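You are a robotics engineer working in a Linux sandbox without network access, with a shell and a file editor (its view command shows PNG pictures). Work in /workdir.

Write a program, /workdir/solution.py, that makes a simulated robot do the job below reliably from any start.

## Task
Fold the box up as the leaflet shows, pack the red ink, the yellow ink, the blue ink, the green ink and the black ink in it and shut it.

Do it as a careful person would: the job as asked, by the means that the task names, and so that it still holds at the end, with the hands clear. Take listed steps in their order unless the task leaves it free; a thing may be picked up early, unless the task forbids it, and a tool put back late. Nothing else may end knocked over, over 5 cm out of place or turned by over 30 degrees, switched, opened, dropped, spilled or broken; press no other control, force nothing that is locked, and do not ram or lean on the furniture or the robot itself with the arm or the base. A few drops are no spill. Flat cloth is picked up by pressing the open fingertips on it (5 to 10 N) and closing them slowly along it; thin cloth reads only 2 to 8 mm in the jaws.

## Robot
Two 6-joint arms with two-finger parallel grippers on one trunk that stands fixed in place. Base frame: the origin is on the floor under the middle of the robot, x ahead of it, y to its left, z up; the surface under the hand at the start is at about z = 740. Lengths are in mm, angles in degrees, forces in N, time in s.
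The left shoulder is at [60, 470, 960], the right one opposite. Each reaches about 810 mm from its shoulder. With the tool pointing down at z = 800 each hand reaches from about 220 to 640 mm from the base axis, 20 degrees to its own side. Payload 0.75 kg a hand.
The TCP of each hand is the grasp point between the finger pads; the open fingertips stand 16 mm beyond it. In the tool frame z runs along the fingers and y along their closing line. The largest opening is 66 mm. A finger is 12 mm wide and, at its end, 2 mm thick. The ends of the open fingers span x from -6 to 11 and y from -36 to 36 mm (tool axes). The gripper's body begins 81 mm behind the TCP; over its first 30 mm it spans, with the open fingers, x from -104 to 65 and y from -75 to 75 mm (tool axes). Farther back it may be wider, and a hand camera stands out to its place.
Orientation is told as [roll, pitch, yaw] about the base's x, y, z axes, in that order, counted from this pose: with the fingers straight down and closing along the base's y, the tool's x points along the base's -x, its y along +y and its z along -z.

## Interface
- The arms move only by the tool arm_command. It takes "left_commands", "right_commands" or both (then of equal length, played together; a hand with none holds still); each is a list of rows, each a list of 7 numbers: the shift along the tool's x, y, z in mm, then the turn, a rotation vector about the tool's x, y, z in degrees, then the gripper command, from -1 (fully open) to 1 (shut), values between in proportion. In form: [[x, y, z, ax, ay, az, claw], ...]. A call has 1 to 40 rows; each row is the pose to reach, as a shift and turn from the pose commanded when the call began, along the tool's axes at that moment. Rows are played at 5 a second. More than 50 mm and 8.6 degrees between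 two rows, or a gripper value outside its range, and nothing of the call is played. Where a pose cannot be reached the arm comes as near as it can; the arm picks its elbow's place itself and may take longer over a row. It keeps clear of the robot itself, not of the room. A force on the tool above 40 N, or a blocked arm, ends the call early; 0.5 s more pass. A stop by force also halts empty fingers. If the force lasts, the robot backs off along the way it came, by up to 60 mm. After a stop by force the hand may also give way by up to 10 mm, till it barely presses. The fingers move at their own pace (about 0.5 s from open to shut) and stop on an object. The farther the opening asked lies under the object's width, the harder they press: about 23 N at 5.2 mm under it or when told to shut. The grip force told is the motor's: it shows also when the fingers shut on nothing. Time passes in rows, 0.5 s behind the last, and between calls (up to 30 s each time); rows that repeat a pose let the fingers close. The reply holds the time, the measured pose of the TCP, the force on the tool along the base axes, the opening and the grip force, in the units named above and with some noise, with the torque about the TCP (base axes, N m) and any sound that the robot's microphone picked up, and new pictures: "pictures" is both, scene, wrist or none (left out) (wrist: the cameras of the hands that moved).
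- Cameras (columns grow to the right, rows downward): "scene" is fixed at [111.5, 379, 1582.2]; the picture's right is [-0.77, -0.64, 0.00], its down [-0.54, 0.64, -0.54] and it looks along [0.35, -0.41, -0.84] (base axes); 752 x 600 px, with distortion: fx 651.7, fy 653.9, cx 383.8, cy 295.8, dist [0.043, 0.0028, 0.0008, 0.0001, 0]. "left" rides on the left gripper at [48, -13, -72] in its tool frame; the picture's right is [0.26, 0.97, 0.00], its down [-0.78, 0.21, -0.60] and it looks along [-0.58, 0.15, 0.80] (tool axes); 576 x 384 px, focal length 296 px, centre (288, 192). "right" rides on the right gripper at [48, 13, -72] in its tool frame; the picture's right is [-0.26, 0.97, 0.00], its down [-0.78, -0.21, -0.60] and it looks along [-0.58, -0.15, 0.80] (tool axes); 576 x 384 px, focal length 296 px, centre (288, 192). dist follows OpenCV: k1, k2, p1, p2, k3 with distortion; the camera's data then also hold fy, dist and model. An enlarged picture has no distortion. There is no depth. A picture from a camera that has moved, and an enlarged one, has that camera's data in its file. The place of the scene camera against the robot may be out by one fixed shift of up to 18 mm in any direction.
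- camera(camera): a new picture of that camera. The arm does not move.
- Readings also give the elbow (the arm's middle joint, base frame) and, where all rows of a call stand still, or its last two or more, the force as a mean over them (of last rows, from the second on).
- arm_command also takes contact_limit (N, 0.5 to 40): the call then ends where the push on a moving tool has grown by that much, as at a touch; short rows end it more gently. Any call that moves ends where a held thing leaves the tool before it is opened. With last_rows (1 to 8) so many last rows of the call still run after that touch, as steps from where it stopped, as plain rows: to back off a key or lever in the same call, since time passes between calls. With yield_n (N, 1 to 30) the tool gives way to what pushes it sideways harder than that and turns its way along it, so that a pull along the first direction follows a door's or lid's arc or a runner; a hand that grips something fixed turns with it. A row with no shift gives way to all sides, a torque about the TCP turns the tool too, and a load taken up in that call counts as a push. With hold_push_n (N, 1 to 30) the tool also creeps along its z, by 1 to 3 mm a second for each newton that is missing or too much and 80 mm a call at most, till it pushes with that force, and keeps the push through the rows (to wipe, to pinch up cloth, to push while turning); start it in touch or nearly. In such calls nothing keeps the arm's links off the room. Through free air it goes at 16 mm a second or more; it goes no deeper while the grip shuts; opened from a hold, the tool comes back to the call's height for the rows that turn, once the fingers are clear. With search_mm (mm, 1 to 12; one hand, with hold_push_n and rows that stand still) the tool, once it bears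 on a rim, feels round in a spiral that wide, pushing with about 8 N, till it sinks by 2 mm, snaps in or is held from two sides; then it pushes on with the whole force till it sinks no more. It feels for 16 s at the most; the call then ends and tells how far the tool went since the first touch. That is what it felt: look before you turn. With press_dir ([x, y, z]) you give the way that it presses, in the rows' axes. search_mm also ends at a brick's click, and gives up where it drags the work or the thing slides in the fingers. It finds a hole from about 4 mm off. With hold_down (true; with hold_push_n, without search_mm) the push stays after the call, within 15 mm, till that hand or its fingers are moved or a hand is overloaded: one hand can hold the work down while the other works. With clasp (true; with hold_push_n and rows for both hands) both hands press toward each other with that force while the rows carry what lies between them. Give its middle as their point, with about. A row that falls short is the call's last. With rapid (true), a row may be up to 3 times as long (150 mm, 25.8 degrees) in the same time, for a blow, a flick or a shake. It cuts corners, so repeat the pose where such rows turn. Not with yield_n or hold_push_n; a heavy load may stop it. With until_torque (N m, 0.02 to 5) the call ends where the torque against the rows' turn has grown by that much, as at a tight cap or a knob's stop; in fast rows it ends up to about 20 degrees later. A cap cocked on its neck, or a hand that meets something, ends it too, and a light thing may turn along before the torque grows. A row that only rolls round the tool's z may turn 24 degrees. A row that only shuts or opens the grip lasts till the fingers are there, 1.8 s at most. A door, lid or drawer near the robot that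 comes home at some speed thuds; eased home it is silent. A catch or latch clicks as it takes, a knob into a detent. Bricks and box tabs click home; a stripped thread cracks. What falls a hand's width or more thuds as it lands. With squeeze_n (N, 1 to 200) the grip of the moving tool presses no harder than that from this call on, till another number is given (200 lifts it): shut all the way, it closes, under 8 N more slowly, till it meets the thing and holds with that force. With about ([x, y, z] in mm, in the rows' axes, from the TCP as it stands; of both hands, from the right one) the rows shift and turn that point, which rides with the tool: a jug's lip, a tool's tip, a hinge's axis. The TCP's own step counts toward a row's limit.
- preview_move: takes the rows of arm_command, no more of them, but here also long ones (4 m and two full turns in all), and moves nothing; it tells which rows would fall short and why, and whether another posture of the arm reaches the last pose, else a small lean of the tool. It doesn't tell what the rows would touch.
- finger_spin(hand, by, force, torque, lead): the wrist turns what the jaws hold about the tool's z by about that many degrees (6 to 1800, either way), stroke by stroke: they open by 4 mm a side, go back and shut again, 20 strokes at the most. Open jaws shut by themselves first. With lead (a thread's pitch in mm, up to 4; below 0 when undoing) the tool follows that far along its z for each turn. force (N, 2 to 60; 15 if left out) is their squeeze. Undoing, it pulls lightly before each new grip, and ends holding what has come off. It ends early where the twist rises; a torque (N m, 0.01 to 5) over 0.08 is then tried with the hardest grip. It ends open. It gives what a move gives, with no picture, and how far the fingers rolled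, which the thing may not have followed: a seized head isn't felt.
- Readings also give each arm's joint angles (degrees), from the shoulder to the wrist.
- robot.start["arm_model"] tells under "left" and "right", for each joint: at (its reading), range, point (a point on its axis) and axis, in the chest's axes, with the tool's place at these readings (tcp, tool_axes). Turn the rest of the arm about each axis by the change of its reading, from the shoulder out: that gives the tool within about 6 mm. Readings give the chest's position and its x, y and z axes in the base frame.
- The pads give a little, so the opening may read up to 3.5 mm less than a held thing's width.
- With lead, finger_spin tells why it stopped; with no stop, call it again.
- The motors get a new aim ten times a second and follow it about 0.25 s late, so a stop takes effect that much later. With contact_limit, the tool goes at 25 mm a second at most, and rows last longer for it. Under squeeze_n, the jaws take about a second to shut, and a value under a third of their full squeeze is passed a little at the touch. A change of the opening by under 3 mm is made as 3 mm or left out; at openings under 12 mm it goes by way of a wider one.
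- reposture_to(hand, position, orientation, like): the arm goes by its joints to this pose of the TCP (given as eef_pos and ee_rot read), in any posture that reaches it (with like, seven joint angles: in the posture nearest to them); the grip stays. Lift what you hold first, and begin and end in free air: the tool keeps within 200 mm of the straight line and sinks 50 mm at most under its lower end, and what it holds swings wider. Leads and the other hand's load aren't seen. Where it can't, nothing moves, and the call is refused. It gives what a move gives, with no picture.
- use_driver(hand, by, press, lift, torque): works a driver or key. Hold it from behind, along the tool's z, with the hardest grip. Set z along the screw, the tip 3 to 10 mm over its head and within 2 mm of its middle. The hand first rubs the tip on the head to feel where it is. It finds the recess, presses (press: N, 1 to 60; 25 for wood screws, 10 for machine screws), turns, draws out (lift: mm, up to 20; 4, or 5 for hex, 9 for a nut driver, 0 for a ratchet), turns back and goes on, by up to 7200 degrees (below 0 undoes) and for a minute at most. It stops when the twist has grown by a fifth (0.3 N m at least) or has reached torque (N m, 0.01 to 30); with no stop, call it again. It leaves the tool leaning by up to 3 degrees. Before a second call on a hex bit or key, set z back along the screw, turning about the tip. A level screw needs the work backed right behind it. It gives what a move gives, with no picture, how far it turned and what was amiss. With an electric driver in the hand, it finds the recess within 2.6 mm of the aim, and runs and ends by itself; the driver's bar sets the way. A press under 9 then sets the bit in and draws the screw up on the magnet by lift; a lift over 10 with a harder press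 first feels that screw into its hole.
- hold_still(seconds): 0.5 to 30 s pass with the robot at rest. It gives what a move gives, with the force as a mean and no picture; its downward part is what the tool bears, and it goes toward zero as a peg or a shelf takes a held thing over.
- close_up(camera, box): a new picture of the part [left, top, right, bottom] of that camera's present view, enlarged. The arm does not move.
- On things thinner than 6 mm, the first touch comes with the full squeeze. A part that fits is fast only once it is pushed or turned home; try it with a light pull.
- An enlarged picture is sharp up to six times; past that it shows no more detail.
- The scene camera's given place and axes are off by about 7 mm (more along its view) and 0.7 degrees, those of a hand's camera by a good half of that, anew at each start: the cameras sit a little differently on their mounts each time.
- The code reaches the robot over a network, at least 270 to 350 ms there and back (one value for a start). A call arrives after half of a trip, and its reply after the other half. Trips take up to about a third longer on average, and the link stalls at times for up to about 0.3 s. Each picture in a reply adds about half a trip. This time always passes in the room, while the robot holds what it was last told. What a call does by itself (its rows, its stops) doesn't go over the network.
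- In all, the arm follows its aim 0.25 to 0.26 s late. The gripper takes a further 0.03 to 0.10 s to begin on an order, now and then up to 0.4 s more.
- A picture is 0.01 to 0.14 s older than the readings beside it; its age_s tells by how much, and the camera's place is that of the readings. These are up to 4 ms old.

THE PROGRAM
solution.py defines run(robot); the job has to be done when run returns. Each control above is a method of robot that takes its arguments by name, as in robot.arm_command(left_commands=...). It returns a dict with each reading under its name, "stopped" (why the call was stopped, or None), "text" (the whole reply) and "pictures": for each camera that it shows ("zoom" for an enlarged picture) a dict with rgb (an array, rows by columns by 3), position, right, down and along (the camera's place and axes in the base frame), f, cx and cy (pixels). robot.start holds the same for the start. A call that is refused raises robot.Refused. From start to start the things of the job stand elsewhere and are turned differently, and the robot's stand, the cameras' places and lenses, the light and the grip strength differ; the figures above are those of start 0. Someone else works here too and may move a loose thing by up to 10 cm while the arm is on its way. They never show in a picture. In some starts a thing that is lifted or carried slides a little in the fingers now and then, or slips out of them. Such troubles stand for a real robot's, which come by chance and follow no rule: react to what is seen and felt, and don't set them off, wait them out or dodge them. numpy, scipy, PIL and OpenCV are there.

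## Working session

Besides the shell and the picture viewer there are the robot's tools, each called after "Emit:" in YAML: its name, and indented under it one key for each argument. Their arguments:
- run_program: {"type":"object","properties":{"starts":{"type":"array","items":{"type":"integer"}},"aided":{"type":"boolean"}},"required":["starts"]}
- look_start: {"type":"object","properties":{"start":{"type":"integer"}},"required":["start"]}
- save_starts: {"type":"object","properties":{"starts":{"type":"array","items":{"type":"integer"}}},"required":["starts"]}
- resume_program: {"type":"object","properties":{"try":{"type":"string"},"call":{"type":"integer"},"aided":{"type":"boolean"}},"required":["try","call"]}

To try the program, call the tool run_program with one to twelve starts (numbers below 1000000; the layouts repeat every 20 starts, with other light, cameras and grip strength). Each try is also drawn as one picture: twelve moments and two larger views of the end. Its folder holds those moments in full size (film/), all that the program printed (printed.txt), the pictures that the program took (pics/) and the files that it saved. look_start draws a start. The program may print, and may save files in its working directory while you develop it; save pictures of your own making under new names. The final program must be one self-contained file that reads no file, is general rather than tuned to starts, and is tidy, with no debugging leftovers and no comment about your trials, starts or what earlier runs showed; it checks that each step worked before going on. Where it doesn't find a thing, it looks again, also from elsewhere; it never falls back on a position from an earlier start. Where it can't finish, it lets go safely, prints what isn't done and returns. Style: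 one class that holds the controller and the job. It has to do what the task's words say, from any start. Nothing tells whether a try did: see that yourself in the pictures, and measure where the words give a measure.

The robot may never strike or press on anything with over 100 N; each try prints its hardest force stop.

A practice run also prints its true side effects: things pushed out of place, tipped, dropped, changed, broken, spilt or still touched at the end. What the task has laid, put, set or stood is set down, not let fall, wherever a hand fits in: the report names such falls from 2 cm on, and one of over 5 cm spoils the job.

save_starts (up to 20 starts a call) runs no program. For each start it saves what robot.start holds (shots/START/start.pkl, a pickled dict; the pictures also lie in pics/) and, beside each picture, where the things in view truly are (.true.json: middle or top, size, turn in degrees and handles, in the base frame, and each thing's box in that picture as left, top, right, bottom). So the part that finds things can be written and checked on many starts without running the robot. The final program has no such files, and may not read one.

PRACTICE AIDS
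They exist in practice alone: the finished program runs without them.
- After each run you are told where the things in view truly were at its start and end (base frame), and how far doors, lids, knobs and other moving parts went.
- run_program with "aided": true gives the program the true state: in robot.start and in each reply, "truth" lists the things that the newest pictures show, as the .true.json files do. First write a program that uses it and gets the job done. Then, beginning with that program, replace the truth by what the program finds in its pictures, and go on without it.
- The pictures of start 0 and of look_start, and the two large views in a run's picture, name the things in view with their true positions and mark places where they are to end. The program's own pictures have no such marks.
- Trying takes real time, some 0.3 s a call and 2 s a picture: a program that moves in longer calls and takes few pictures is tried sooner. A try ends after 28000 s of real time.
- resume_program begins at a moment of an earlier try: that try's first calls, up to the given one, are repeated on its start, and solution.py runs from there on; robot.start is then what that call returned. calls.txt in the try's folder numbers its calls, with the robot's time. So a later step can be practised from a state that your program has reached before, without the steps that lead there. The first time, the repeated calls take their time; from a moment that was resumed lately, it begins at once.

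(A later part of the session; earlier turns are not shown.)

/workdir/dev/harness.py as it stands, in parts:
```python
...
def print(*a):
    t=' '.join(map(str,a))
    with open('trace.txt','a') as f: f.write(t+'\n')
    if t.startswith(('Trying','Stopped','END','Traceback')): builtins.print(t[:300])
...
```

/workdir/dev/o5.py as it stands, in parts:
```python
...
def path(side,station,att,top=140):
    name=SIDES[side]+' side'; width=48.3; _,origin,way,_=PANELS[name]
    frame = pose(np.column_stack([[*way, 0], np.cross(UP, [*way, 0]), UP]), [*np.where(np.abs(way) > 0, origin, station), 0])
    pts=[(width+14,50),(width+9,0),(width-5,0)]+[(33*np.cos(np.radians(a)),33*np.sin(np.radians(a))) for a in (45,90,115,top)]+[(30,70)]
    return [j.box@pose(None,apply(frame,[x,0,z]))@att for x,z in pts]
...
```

```bash
cd /workdir; grep -n "#" solution.py | head -60; sed -n 1,54p solution.py; sed -n 1690,1781p solution.py
```

```text
17:# Arm: link lengths (mm); joint limits, how far a pose may ask for more, the easy range, and the lag that friction causes (degrees).
33:# How high a pot is carried: over the other pots, and over the box's walls.
37:# The table's colour as logarithms of red, green and blue over green.
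39:# The part of the table in the arms' reach, as a grid of points.
43:# Where a hand looks at the blank from: swivel, dip, roll and distance.
45:# Where a hand looks for the pots and the leaflet from: x, y and the azimuth of its fingers.
47:# Where the box's floor lies for each stage of the work, so that both arms reach what they need.
51:# A pose of the fingertips, with the opening to have there and the force to push with.
181:# The blank, lying flat. Origin: under the middle of its floor; y runs from the front to the lid.
220:# Each panel: its parent, a point on its crease, the way it extends from there, and its outline.
276:# The angles of the tray's creases once the tabs are in their slots.
279:# The left hand's ways in bending and rolling the front wall: these creases' angles, its lean, opening and push,
280:# its gap to the card, and how far along the inner wall it bears.
288:# And on from there till it pinches the wall: its inner fingertip's y and z, its opening, lean and force.
291:# The pots' places in the box.
320:    # ---------------------------------------------------------------- kinematics
397:    # ---------------------------------------------------------------- motion
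555:    # ---------------------------------------------------------------- cameras
632:    # ---------------------------------------------------------------- calibration on the flat blank
775:    # ---------------------------------------------------------------- finding the box in any state of folding
914:    # ---------------------------------------------------------------- finding the inks
1020:    # ---------------------------------------------------------------- holding and sliding the box
1140:    # ---------------------------------------------------------------- folding the tray
1283:        # A flat fingertip digs into the card and would lift the box; shut and steep, it comes free.
1298:        # Pressed close to its crease, the inner wall takes the wall's top down on the ears. Where they jam, a longer lever frees them.
1302:        # That press holds the box on the table while the right hand makes room.
1346:    # ---------------------------------------------------------------- folding the lid
1445:    # ---------------------------------------------------------------- moving the inks
1608:    # ---------------------------------------------------------------- shutting
1680:    # ---------------------------------------------------------------- the job
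"""Folds a roll-end mailer box from its flat blank, packs five ink pots in it and shuts it."""
from collections import Counter, namedtuple
from contextlib import suppress
from itertools import product

import cv2
import numpy as np
from scipy.ndimage import gaussian_filter, map_coordinates
from scipy.optimize import least_squares, minimize
from scipy.spatial import cKDTree
from scipy.spatial.transform import Rotation

HANDS = ("left", "right")
OTHER = {"left": "right", "right": "left"}
UP = np.array([0.0, 0.0, 1.0])

# Arm: link lengths (mm); joint limits, how far a pose may ask for more, the easy range, and the lag that friction causes (degrees).
UPPER_ARM = np.array([59.55, 0.0, 300.0])
FOREARM = 300.0
WRIST_TO_TCP = 199.7
JOINT_LOW = np.array([-170.0, -100.0, 16.0, -171.0, -101.0, -171.0])
JOINT_HIGH = np.array([170.0, 68.0, 174.0, 171.0, 122.0, 171.0])
JOINT_SLACK = np.array([0.0, 0.0, 0.0, 0.0, 0.0, 20.0])
EASY_LOW = np.array([-165.0, -95.0, 36.0, -105.0, 14.0, -166.0])
EASY_HIGH = np.array([165.0, 67.0, 169.0, 105.0, 117.0, 166.0])
JOINT_SIGN = {"left": np.array([-1, 1, 1, -1, 1, -1]), "right": np.ones(6)}
JOINT_LAG = np.array([0.13, 0.44, 0.3, 0.14, 0.27, 0.13])
JOINT_STIFFNESS = np.array([200.0, 240.0, 300.0, 150.0, 200.0, 20.0])
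NOMINAL_TOOL = np.array([[1, 0, 0, 2.3], [0, 1, 0, 0], [0, 0, 1, 16.0], [0, 0, 0, 1]])
FULL_OPEN = 66.0
CARD = 3.0
POT_RADIUS, POT_HEIGHT = 21.0, 21.0
# How high a pot is carried: over the other pots, and over the box's walls.
LOW_CARRY, HIGH_CARRY = 36.0, 68.0
SETTING_TIME = 7.0
LEAFLET_LEAN = 25.0
# The table's colour as logarithms of red, green and blue over green.
TABLE_TINT = np.array([-0.16, 0.0, -0.13])
# The part of the table in the arms' reach, as a grid of points.
MAP_STEP = 2.0
TABLE_MAP = np.stack(np.meshgrid(np.arange(180, 760, MAP_STEP), np.arange(-420, 420, MAP_STEP), 0.0, indexing="ij"), -1)[:, :, 0]
INKS = ("red", "yellow", "blue", "green", "black")
# Where a hand looks at the blank from: swivel, dip, roll and distance.
BLANK_LOOKOUTS = ((0, 70, 0, 230), (35, 55, 60, 170), (-40, 60, -70, 170), (0, 45, 100, 150), (20, 75, -100, 130), (-25, 50, 20, 120))
# Where a hand looks for the pots and the leaflet from: x, y and the azimuth of its fingers.
TABLE_LOOKOUTS = (("left", 430, 90, -70), ("left", 480, 200, -20), ("left", 400, -60, -80), ("left", 330, 150, -110), ("right", 440, -130, 60))
# Where the box's floor lies for each stage of the work, so that both arms reach what they need.
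STATIONS = {"far side": (360, -180), "near side": (424, -175), "far ears": (355, -205), "front wall": (345, -185),
            "roll": (340, -100), "lid": (365, -80)}

# A pose of the fingertips, with the opening to have there and the force to push with.
Waypoint = namedtuple("Waypoint", "pose opening force", defaults=(None, (0.0, 0.0, 0.0)))


                    if angle(wall) < 60:
                        yield f"stand the {wall} up", self.fold_side, side
                    elif angle(wall) < 79.5 and not any(name.endswith(" ear") for name in self.angles) and self.tries[f"fold the {wall} further"] < 2:
                        yield f"fold the {wall} further", self.fold_side, side
                for side in (1, -1):
                    wall = SIDES[side] + " side"
                    for end in (side, -side):
                        ear = f"{SIDES[side]} {ENDS[end]} ear"
                        if angle(ear) < (83 if end > 0 and self.tries[f"fold the {ear} in"] < 2 else 70):
                            yield f"fold the {ear} in", self.fold_ear, side, end
                    if angle(wall) < 78 and self.tries[f"straighten the {wall}"] < 2:
                        yield f"straighten the {wall}", self.nudge_side, side
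            if angle("front wall") < 33:
                yield "raise the front wall", self.raise_front
            if self.tries["crease the front wall's top"] < (3 if angle("wall top") + angle("inner wall") < 24 else 1):
                yield "crease the front wall's top", self.crease_wall_top
            yield "roll the front wall in till it clicks", self.roll_front
        if angle("lid") < 25 or not self.packed:
            wings = [side for side in (1, -1) if angle(SIDES[side] + " wing") < 72]
            if angle("back wall") < (36 if wings else 20):
                yield "raise the back wall", self.raise_lid
            yield from ((f"fold the {SIDES[side]} wing in", self.fold_wing, side) for side in wings)
            if angle("flap") < 55:
                yield "fold the flap", self.fold_flap
        yield from ((f"pack the {colour} ink", self.pack, colour) for colour in INKS if colour not in self.packed)
        if self.lid_slope() < 174:
            yield "shut the lid", self.shut

    def free_hands(self):
        """Opens both hands a little and lifts them off whatever they touch."""
        for hand in HANDS:
            for opening in (26.0, 45.0, FULL_OPEN):
                try:
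                    self.move(hand, self.target(hand))
                    self.grip(hand, max(opening, self.opening[hand], self.reading[hand + "_opening"] + 8), 4)
                    self.move(hand, self.rise(hand, 150), step=12)
                    self.anchor(hand)
                    break
                except (GiveUp, self.robot.Refused):
                    continue
            self.holding[hand] = None

    def take_stock(self):
        """Finds the box, its creases and the pots again after a step went wrong."""
        self.free_hands()
        for hand in HANDS:
            self.park(hand)
        loose = [name for name in CREASES if name in self.angles and name not in self.set_creases]
        for hand, y in (("left", -170), ("right", 200)):
            self.travel(hand, self.within_reach(hand, self.box @ shift(0, y, 245) @ facing(90 * np.sign(-y), 80)), FULL_OPEN)
        self.find_box(*loose)
        self.note_inks([self.hand_view("left"), self.scene_view()])

    def work(self):
        for hand in HANDS:
            self.anchor(hand)
            self.park(hand)
        self.calibrate()
        self.survey_inks()
        self.find_leaflet()
        self.carry_on()

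    def carry_on(self):
        troubled = False
        while True:
            what, method, *arguments = ("find the box again", self.take_stock) if troubled else next(self.open_steps(), (None, None))
            if what is None:
                return
            self.tries[what] += 1
            if self.tries[what] > (25 if troubled else 6):
                raise GiveUp(f"could not {what}")
            try:
                method(*arguments)
                troubled = False
            except (GiveUp, self.robot.Refused) as trouble:
                print(f"Trying to {what}: {trouble}")
                troubled = True

    def run(self):
        try:
            self.work()
        except (GiveUp, self.robot.Refused) as reason:
            left = [step[0] for step in self.open_steps()] if len(self.inks) == len(INKS) else ["the whole job"]
            print(f"Stopped: {reason}. Not done: {'; '.join(left)}.")
        self.free_hands()
        for hand in HANDS:
            with suppress(GiveUp, self.robot.Refused):
                self.park(hand)


def run(robot):
    InkBoxPacker(robot).run()
```

```bash
cd /workdir; for d in runs/080_*; do cmp -s $d/solution.py solution.py && echo -n "same " || echo -n "DIFF "; done; echo
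python - <<'E'
import glob
from PIL import Image, ImageDraw
ds=sorted(glob.glob('runs/080_*'))
W,H=376,300
im=Image.new('RGB',(W*4,H*3))
for i,d in enumerate(ds):
    f=sorted(glob.glob(d+'/film/*.png'))[-1]
    p=Image.open(f).convert('RGB'); w,h=p.size
    p=p.crop((int(w*.15),int(h*.25),int(w*.85),int(h*.95))).resize((W,H),Image.LANCZOS)
    ImageDraw.Draw(p).text((4,4),d[-3:],fill=(255,255,0))
    im.paste(p,((i%4)*W,(i//4)*H))
im.save('v.png')
E
tail -75 runs/080_start240/calls.txt | cut -c1-110 | grep -n "camera\|close_up" | head -20
```

```text
same same same same same same same same same same same same 
8:605 1204.9 s camera
10:607 1207.4 s camera
11:608 1207.9 s close_up
16:613 1215.7 s camera
29:626 1240.8 s camera
31:628 1243.3 s camera
32:629 1243.8 s close_up
39:636 1261.5 s camera
40:637 1262.0 s camera
41:638 1262.7 s close_up
47:644 1276.4 s camera
48:645 1276.9 s camera
49:646 1277.4 s close_up
61:658 1305.9 s camera
62:659 1306.4 s camera
63:660 1307.0 s close_up
```

View /workdir/v.png

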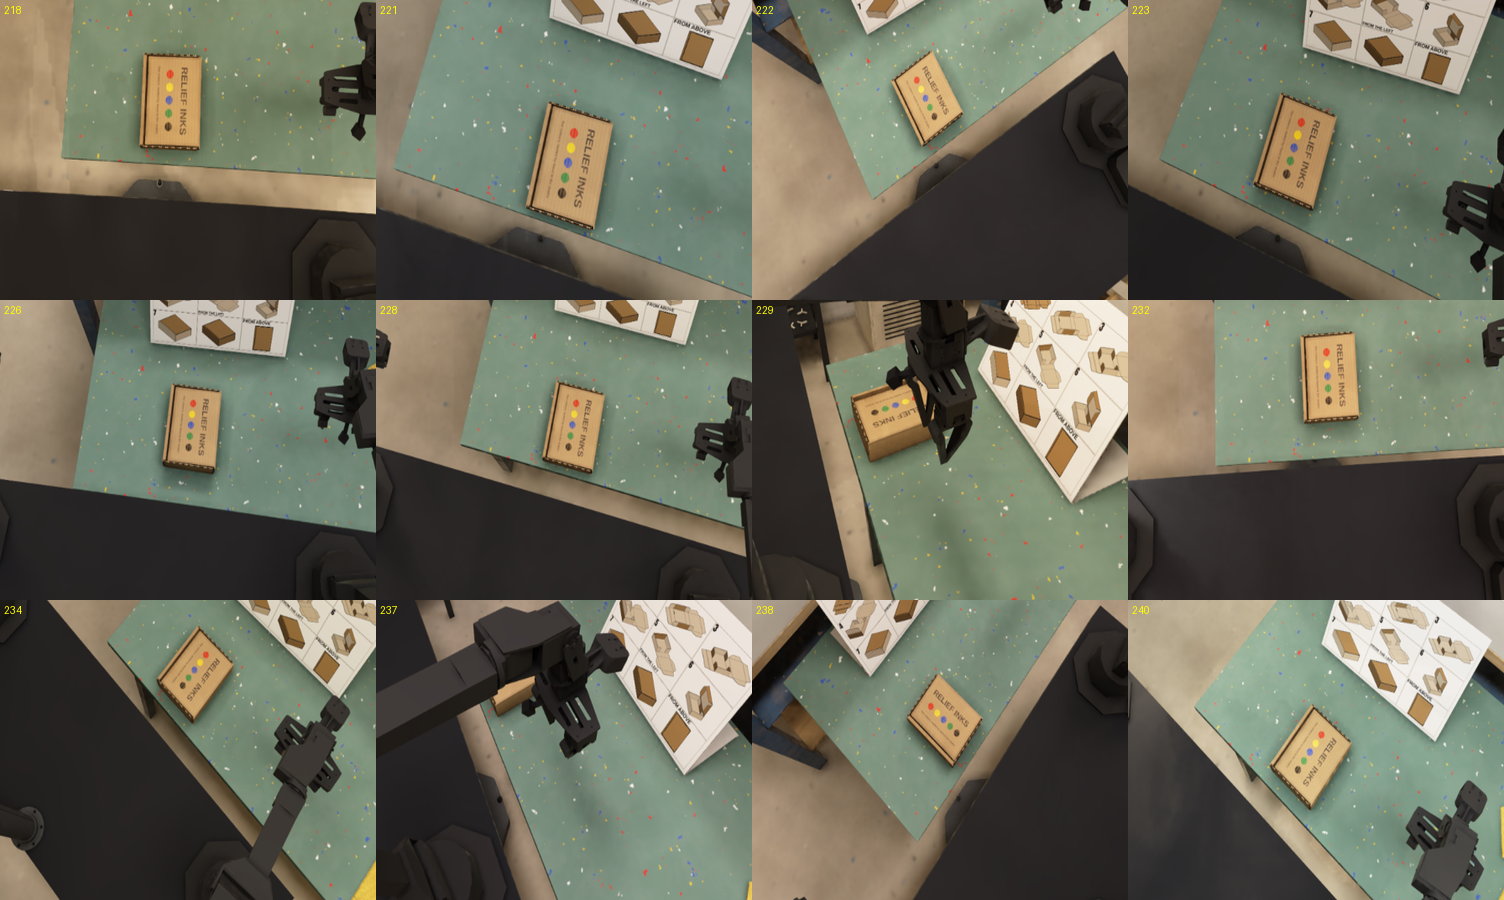

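```bash
cd /workdir; python - <<'E'
import glob,os
from PIL import Image, ImageDraw
for tag in ('237',):
    fs=sorted(glob.glob(f'runs/080_start{tag}/pics/*.png'))[-20:]
    W,H=300,220
    im=Image.new('RGB',(W*5,H*4))
    for i,f in enumerate(fs):
        p=Image.open(f).convert('RGB').resize((W,H),Image.LANCZOS)
        ImageDraw.Draw(p).text((4,4),os.path.basename(f),fill=(255,255,0))
        im.paste(p,((i%5)*W,(i//5)*H))
    im.save('v.png')
for d in sorted(glob.glob('runs/080_*')):
    print(d[-3:], [os.path.basename(f)[:-4] for f in sorted(glob.glob(d+'/pics/*.png'))[-18:]])
E
```

```text
218 ['643_zoom', '648_left', '661_left', '663_left', '664_zoom', '671_right', '684_right', '686_right', '687_zoom', '695_left', '696_right', '697_zoom', '704_left', '705_right', '706_zoom', '718_left', '719_right', '720_zoom']
221 ['685_left', '690_left', '703_left', '705_left', '706_zoom', '711_left', '725_left', '727_left', '728_zoom', '735_left', '736_right', '737_zoom', '743_left', '744_right', '745_zoom', '758_left', '759_right', '760_zoom']
222 ['690_zoom', '695_left', '708_left', '710_left', '711_zoom', '718_right', '731_right', '733_right', '734_zoom', '742_left', '743_right', '744_zoom', '750_left', '751_right', '752_zoom', '765_left', '766_right', '767_zoom']
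223 ['752_zoom', '757_left', '770_left', '772_left', '773_zoom', '778_left', '792_left', '794_left', '795_zoom', '802_left', '803_right', '804_zoom', '810_left', '811_right', '812_zoom', '825_left', '826_right', '827_zoom']
226 ['624_zoom', '631_right', '644_right', '646_right', '647_zoom', '653_left', '667_left', '669_left', '670_zoom', '677_left', '678_right', '679_zoom', '685_left', '686_right', '687_zoom', '700_left', '701_right', '702_zoom']
228 ['661_zoom', '667_left', '680_left', '682_left', '683_zoom', '688_left', '702_left', '704_left', '705_zoom', '712_left', '713_right', '714_zoom', '720_left', '721_right', '722_zoom', '735_left', '736_right', '737_zoom']
229 ['676_zoom', '682_right', '696_right', '698_right', '699_zoom', '705_left', '718_left', '720_left', '721_zoom', '729_left', '730_right', '731_zoom', '737_left', '738_right', '739_zoom', '751_left', '752_right', '753_zoom']
232 ['688_zoom', '694_right', '707_right', '709_right', '710_zoom', '717_left', '730_left', '732_left', '733_zoom', '740_left', '741_right', '742_zoom', '748_left', '749_right', '750_zoom', '763_left', '764_right', '765_zoom']
234 ['717_zoom', '722_left', '735_left', '737_left', '738_zoom', '744_right', '758_right', '760_right', '761_zoom', '769_left', '770_right', '771_zoom', '777_left', '778_right', '779_zoom', '792_left', '793_right', '794_zoom']
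237 ['772_zoom', '777_right', '791_right', '793_right', '794_zoom', '800_left', '813_left', '815_left', '816_zoom', '823_left', '824_right', '825_zoom', '831_left', '832_right', '833_zoom', '846_left', '847_right', '848_zoom']
238 ['693_zoom', '699_left', '713_left', '715_left', '716_zoom', '722_right', '735_right', '737_right', '738_zoom', '747_left', '748_right', '749_zoom', '755_left', '756_right', '757_zoom', '769_left', '770_right', '771_zoom']
240 ['640_zoom', '644_left', '657_left', '659_left', '660_zoom', '665_left', '679_left', '681_left', '682_zoom', '689_left', '690_right', '691_zoom', '697_left', '698_right', '699_zoom', '712_left', '713_right', '714_zoom']
```

View /workdir/v.png

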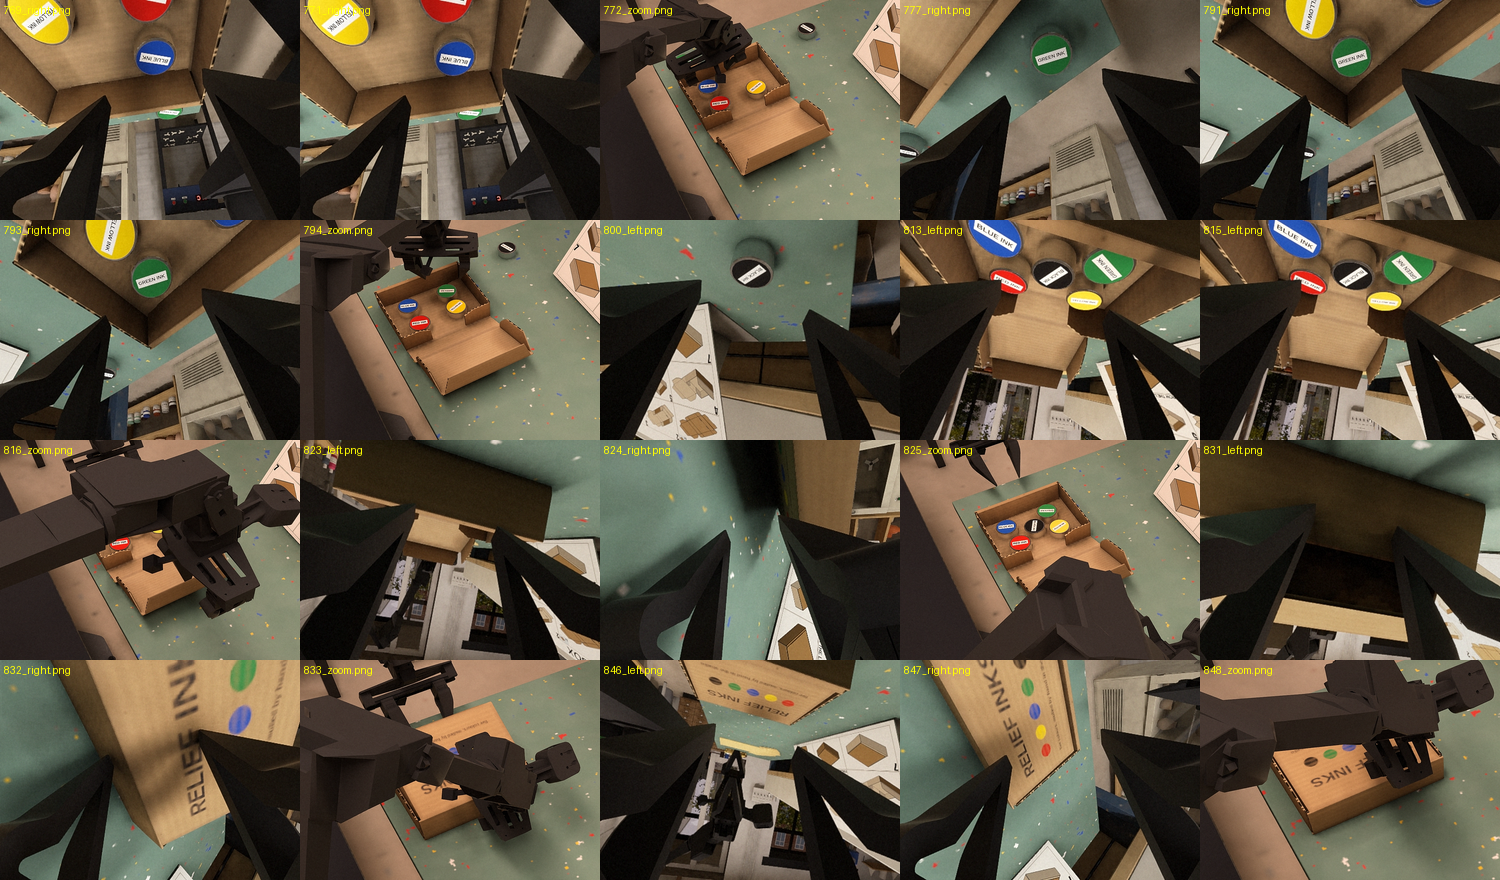

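```bash
cd /workdir; python - <<'E'
import glob,os
from PIL import Image, ImageDraw
ds=sorted(glob.glob('runs/080_*'))
W,H=376,290
im=Image.new('RGB',(W*4,H*3))
for i,d in enumerate(ds):
    f=sorted(glob.glob(d+'/pics/*_zoom.png'))[-3]
    p=Image.open(f).convert('RGB').resize((W,H),Image.LANCZOS)
    ImageDraw.Draw(p).text((4,4),d[-3:]+' '+os.path.basename(f),fill=(255,255,0))
    im.paste(p,((i%4)*W,(i//4)*H))
im.save('v.png')
E
```

```text
(no output)
```

View /workdir/v.png

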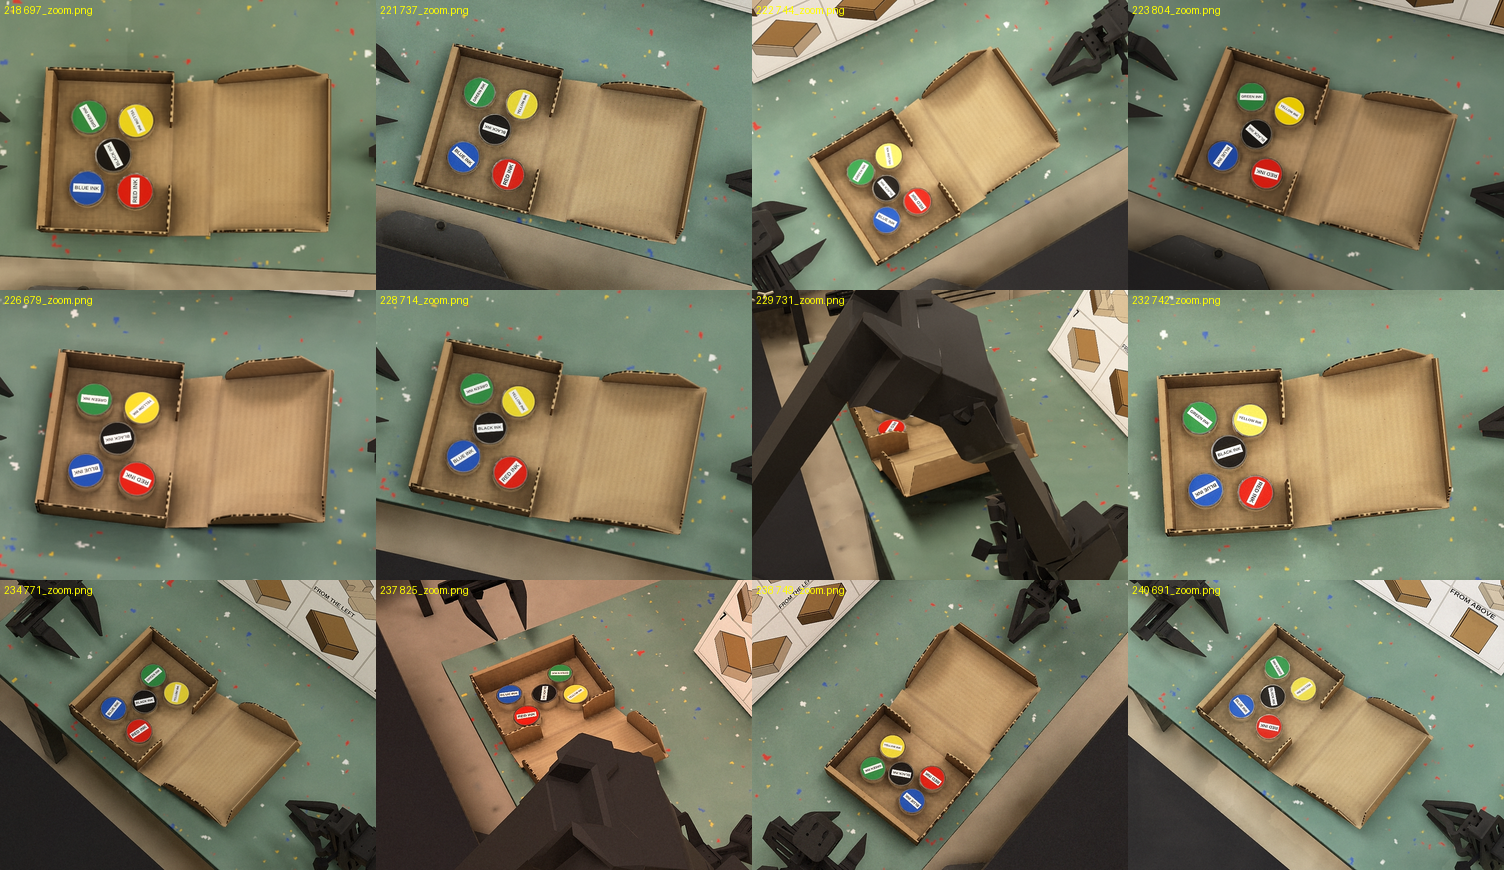

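```bash
cd /workdir; python - <<'E'
import glob,os
from PIL import Image, ImageDraw
names=['699_zoom','718_left','720_left','721_zoom','751_left','753_zoom']
W,H=500,350
im=Image.new('RGB',(W*3,H*2))
for i,n in enumerate(names):
    p=Image.open(f'runs/080_start229/pics/{n}.png').convert('RGB').resize((W,H),Image.LANCZOS)
    ImageDraw.Draw(p).text((4,4),n,fill=(255,255,0))
    im.paste(p,((i%3)*W,(i//3)*H))
im.save('v.png')
E
```

```text
(no output)
```

View /workdir/v.png

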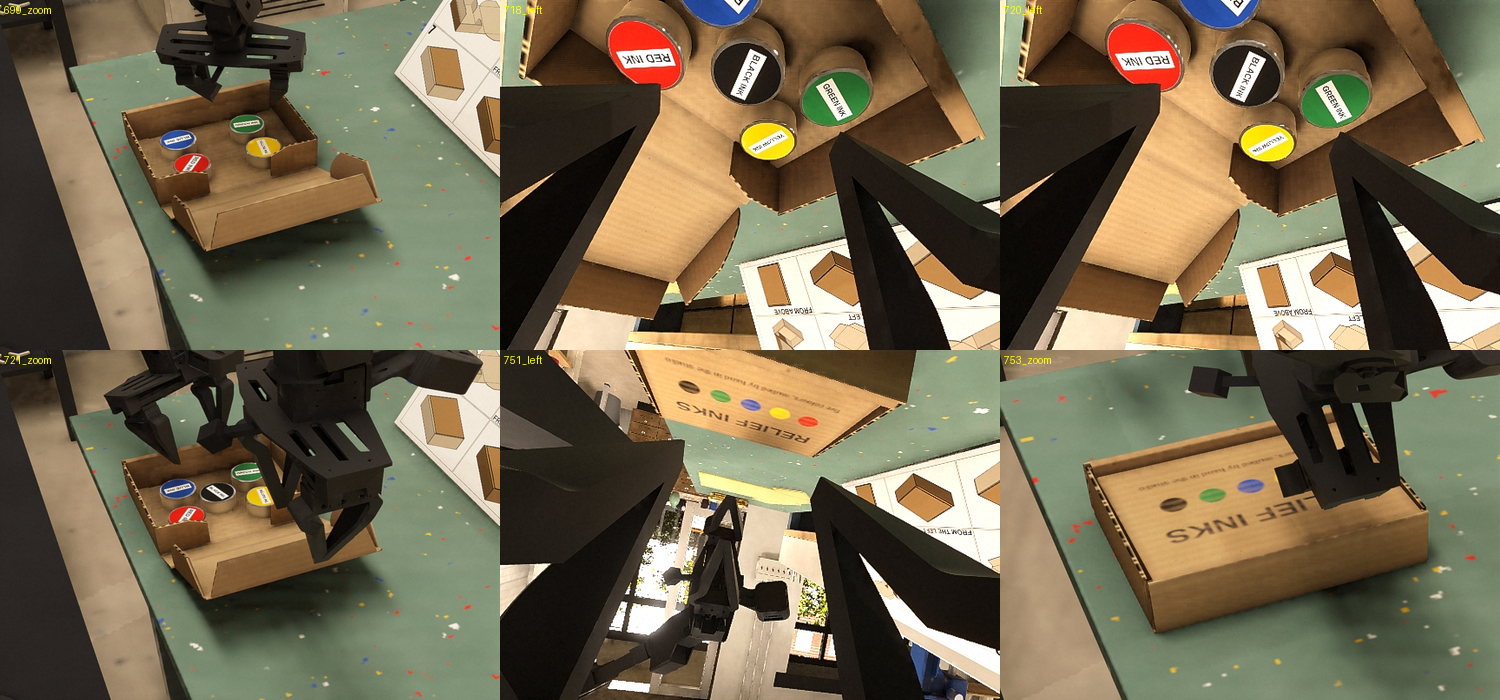

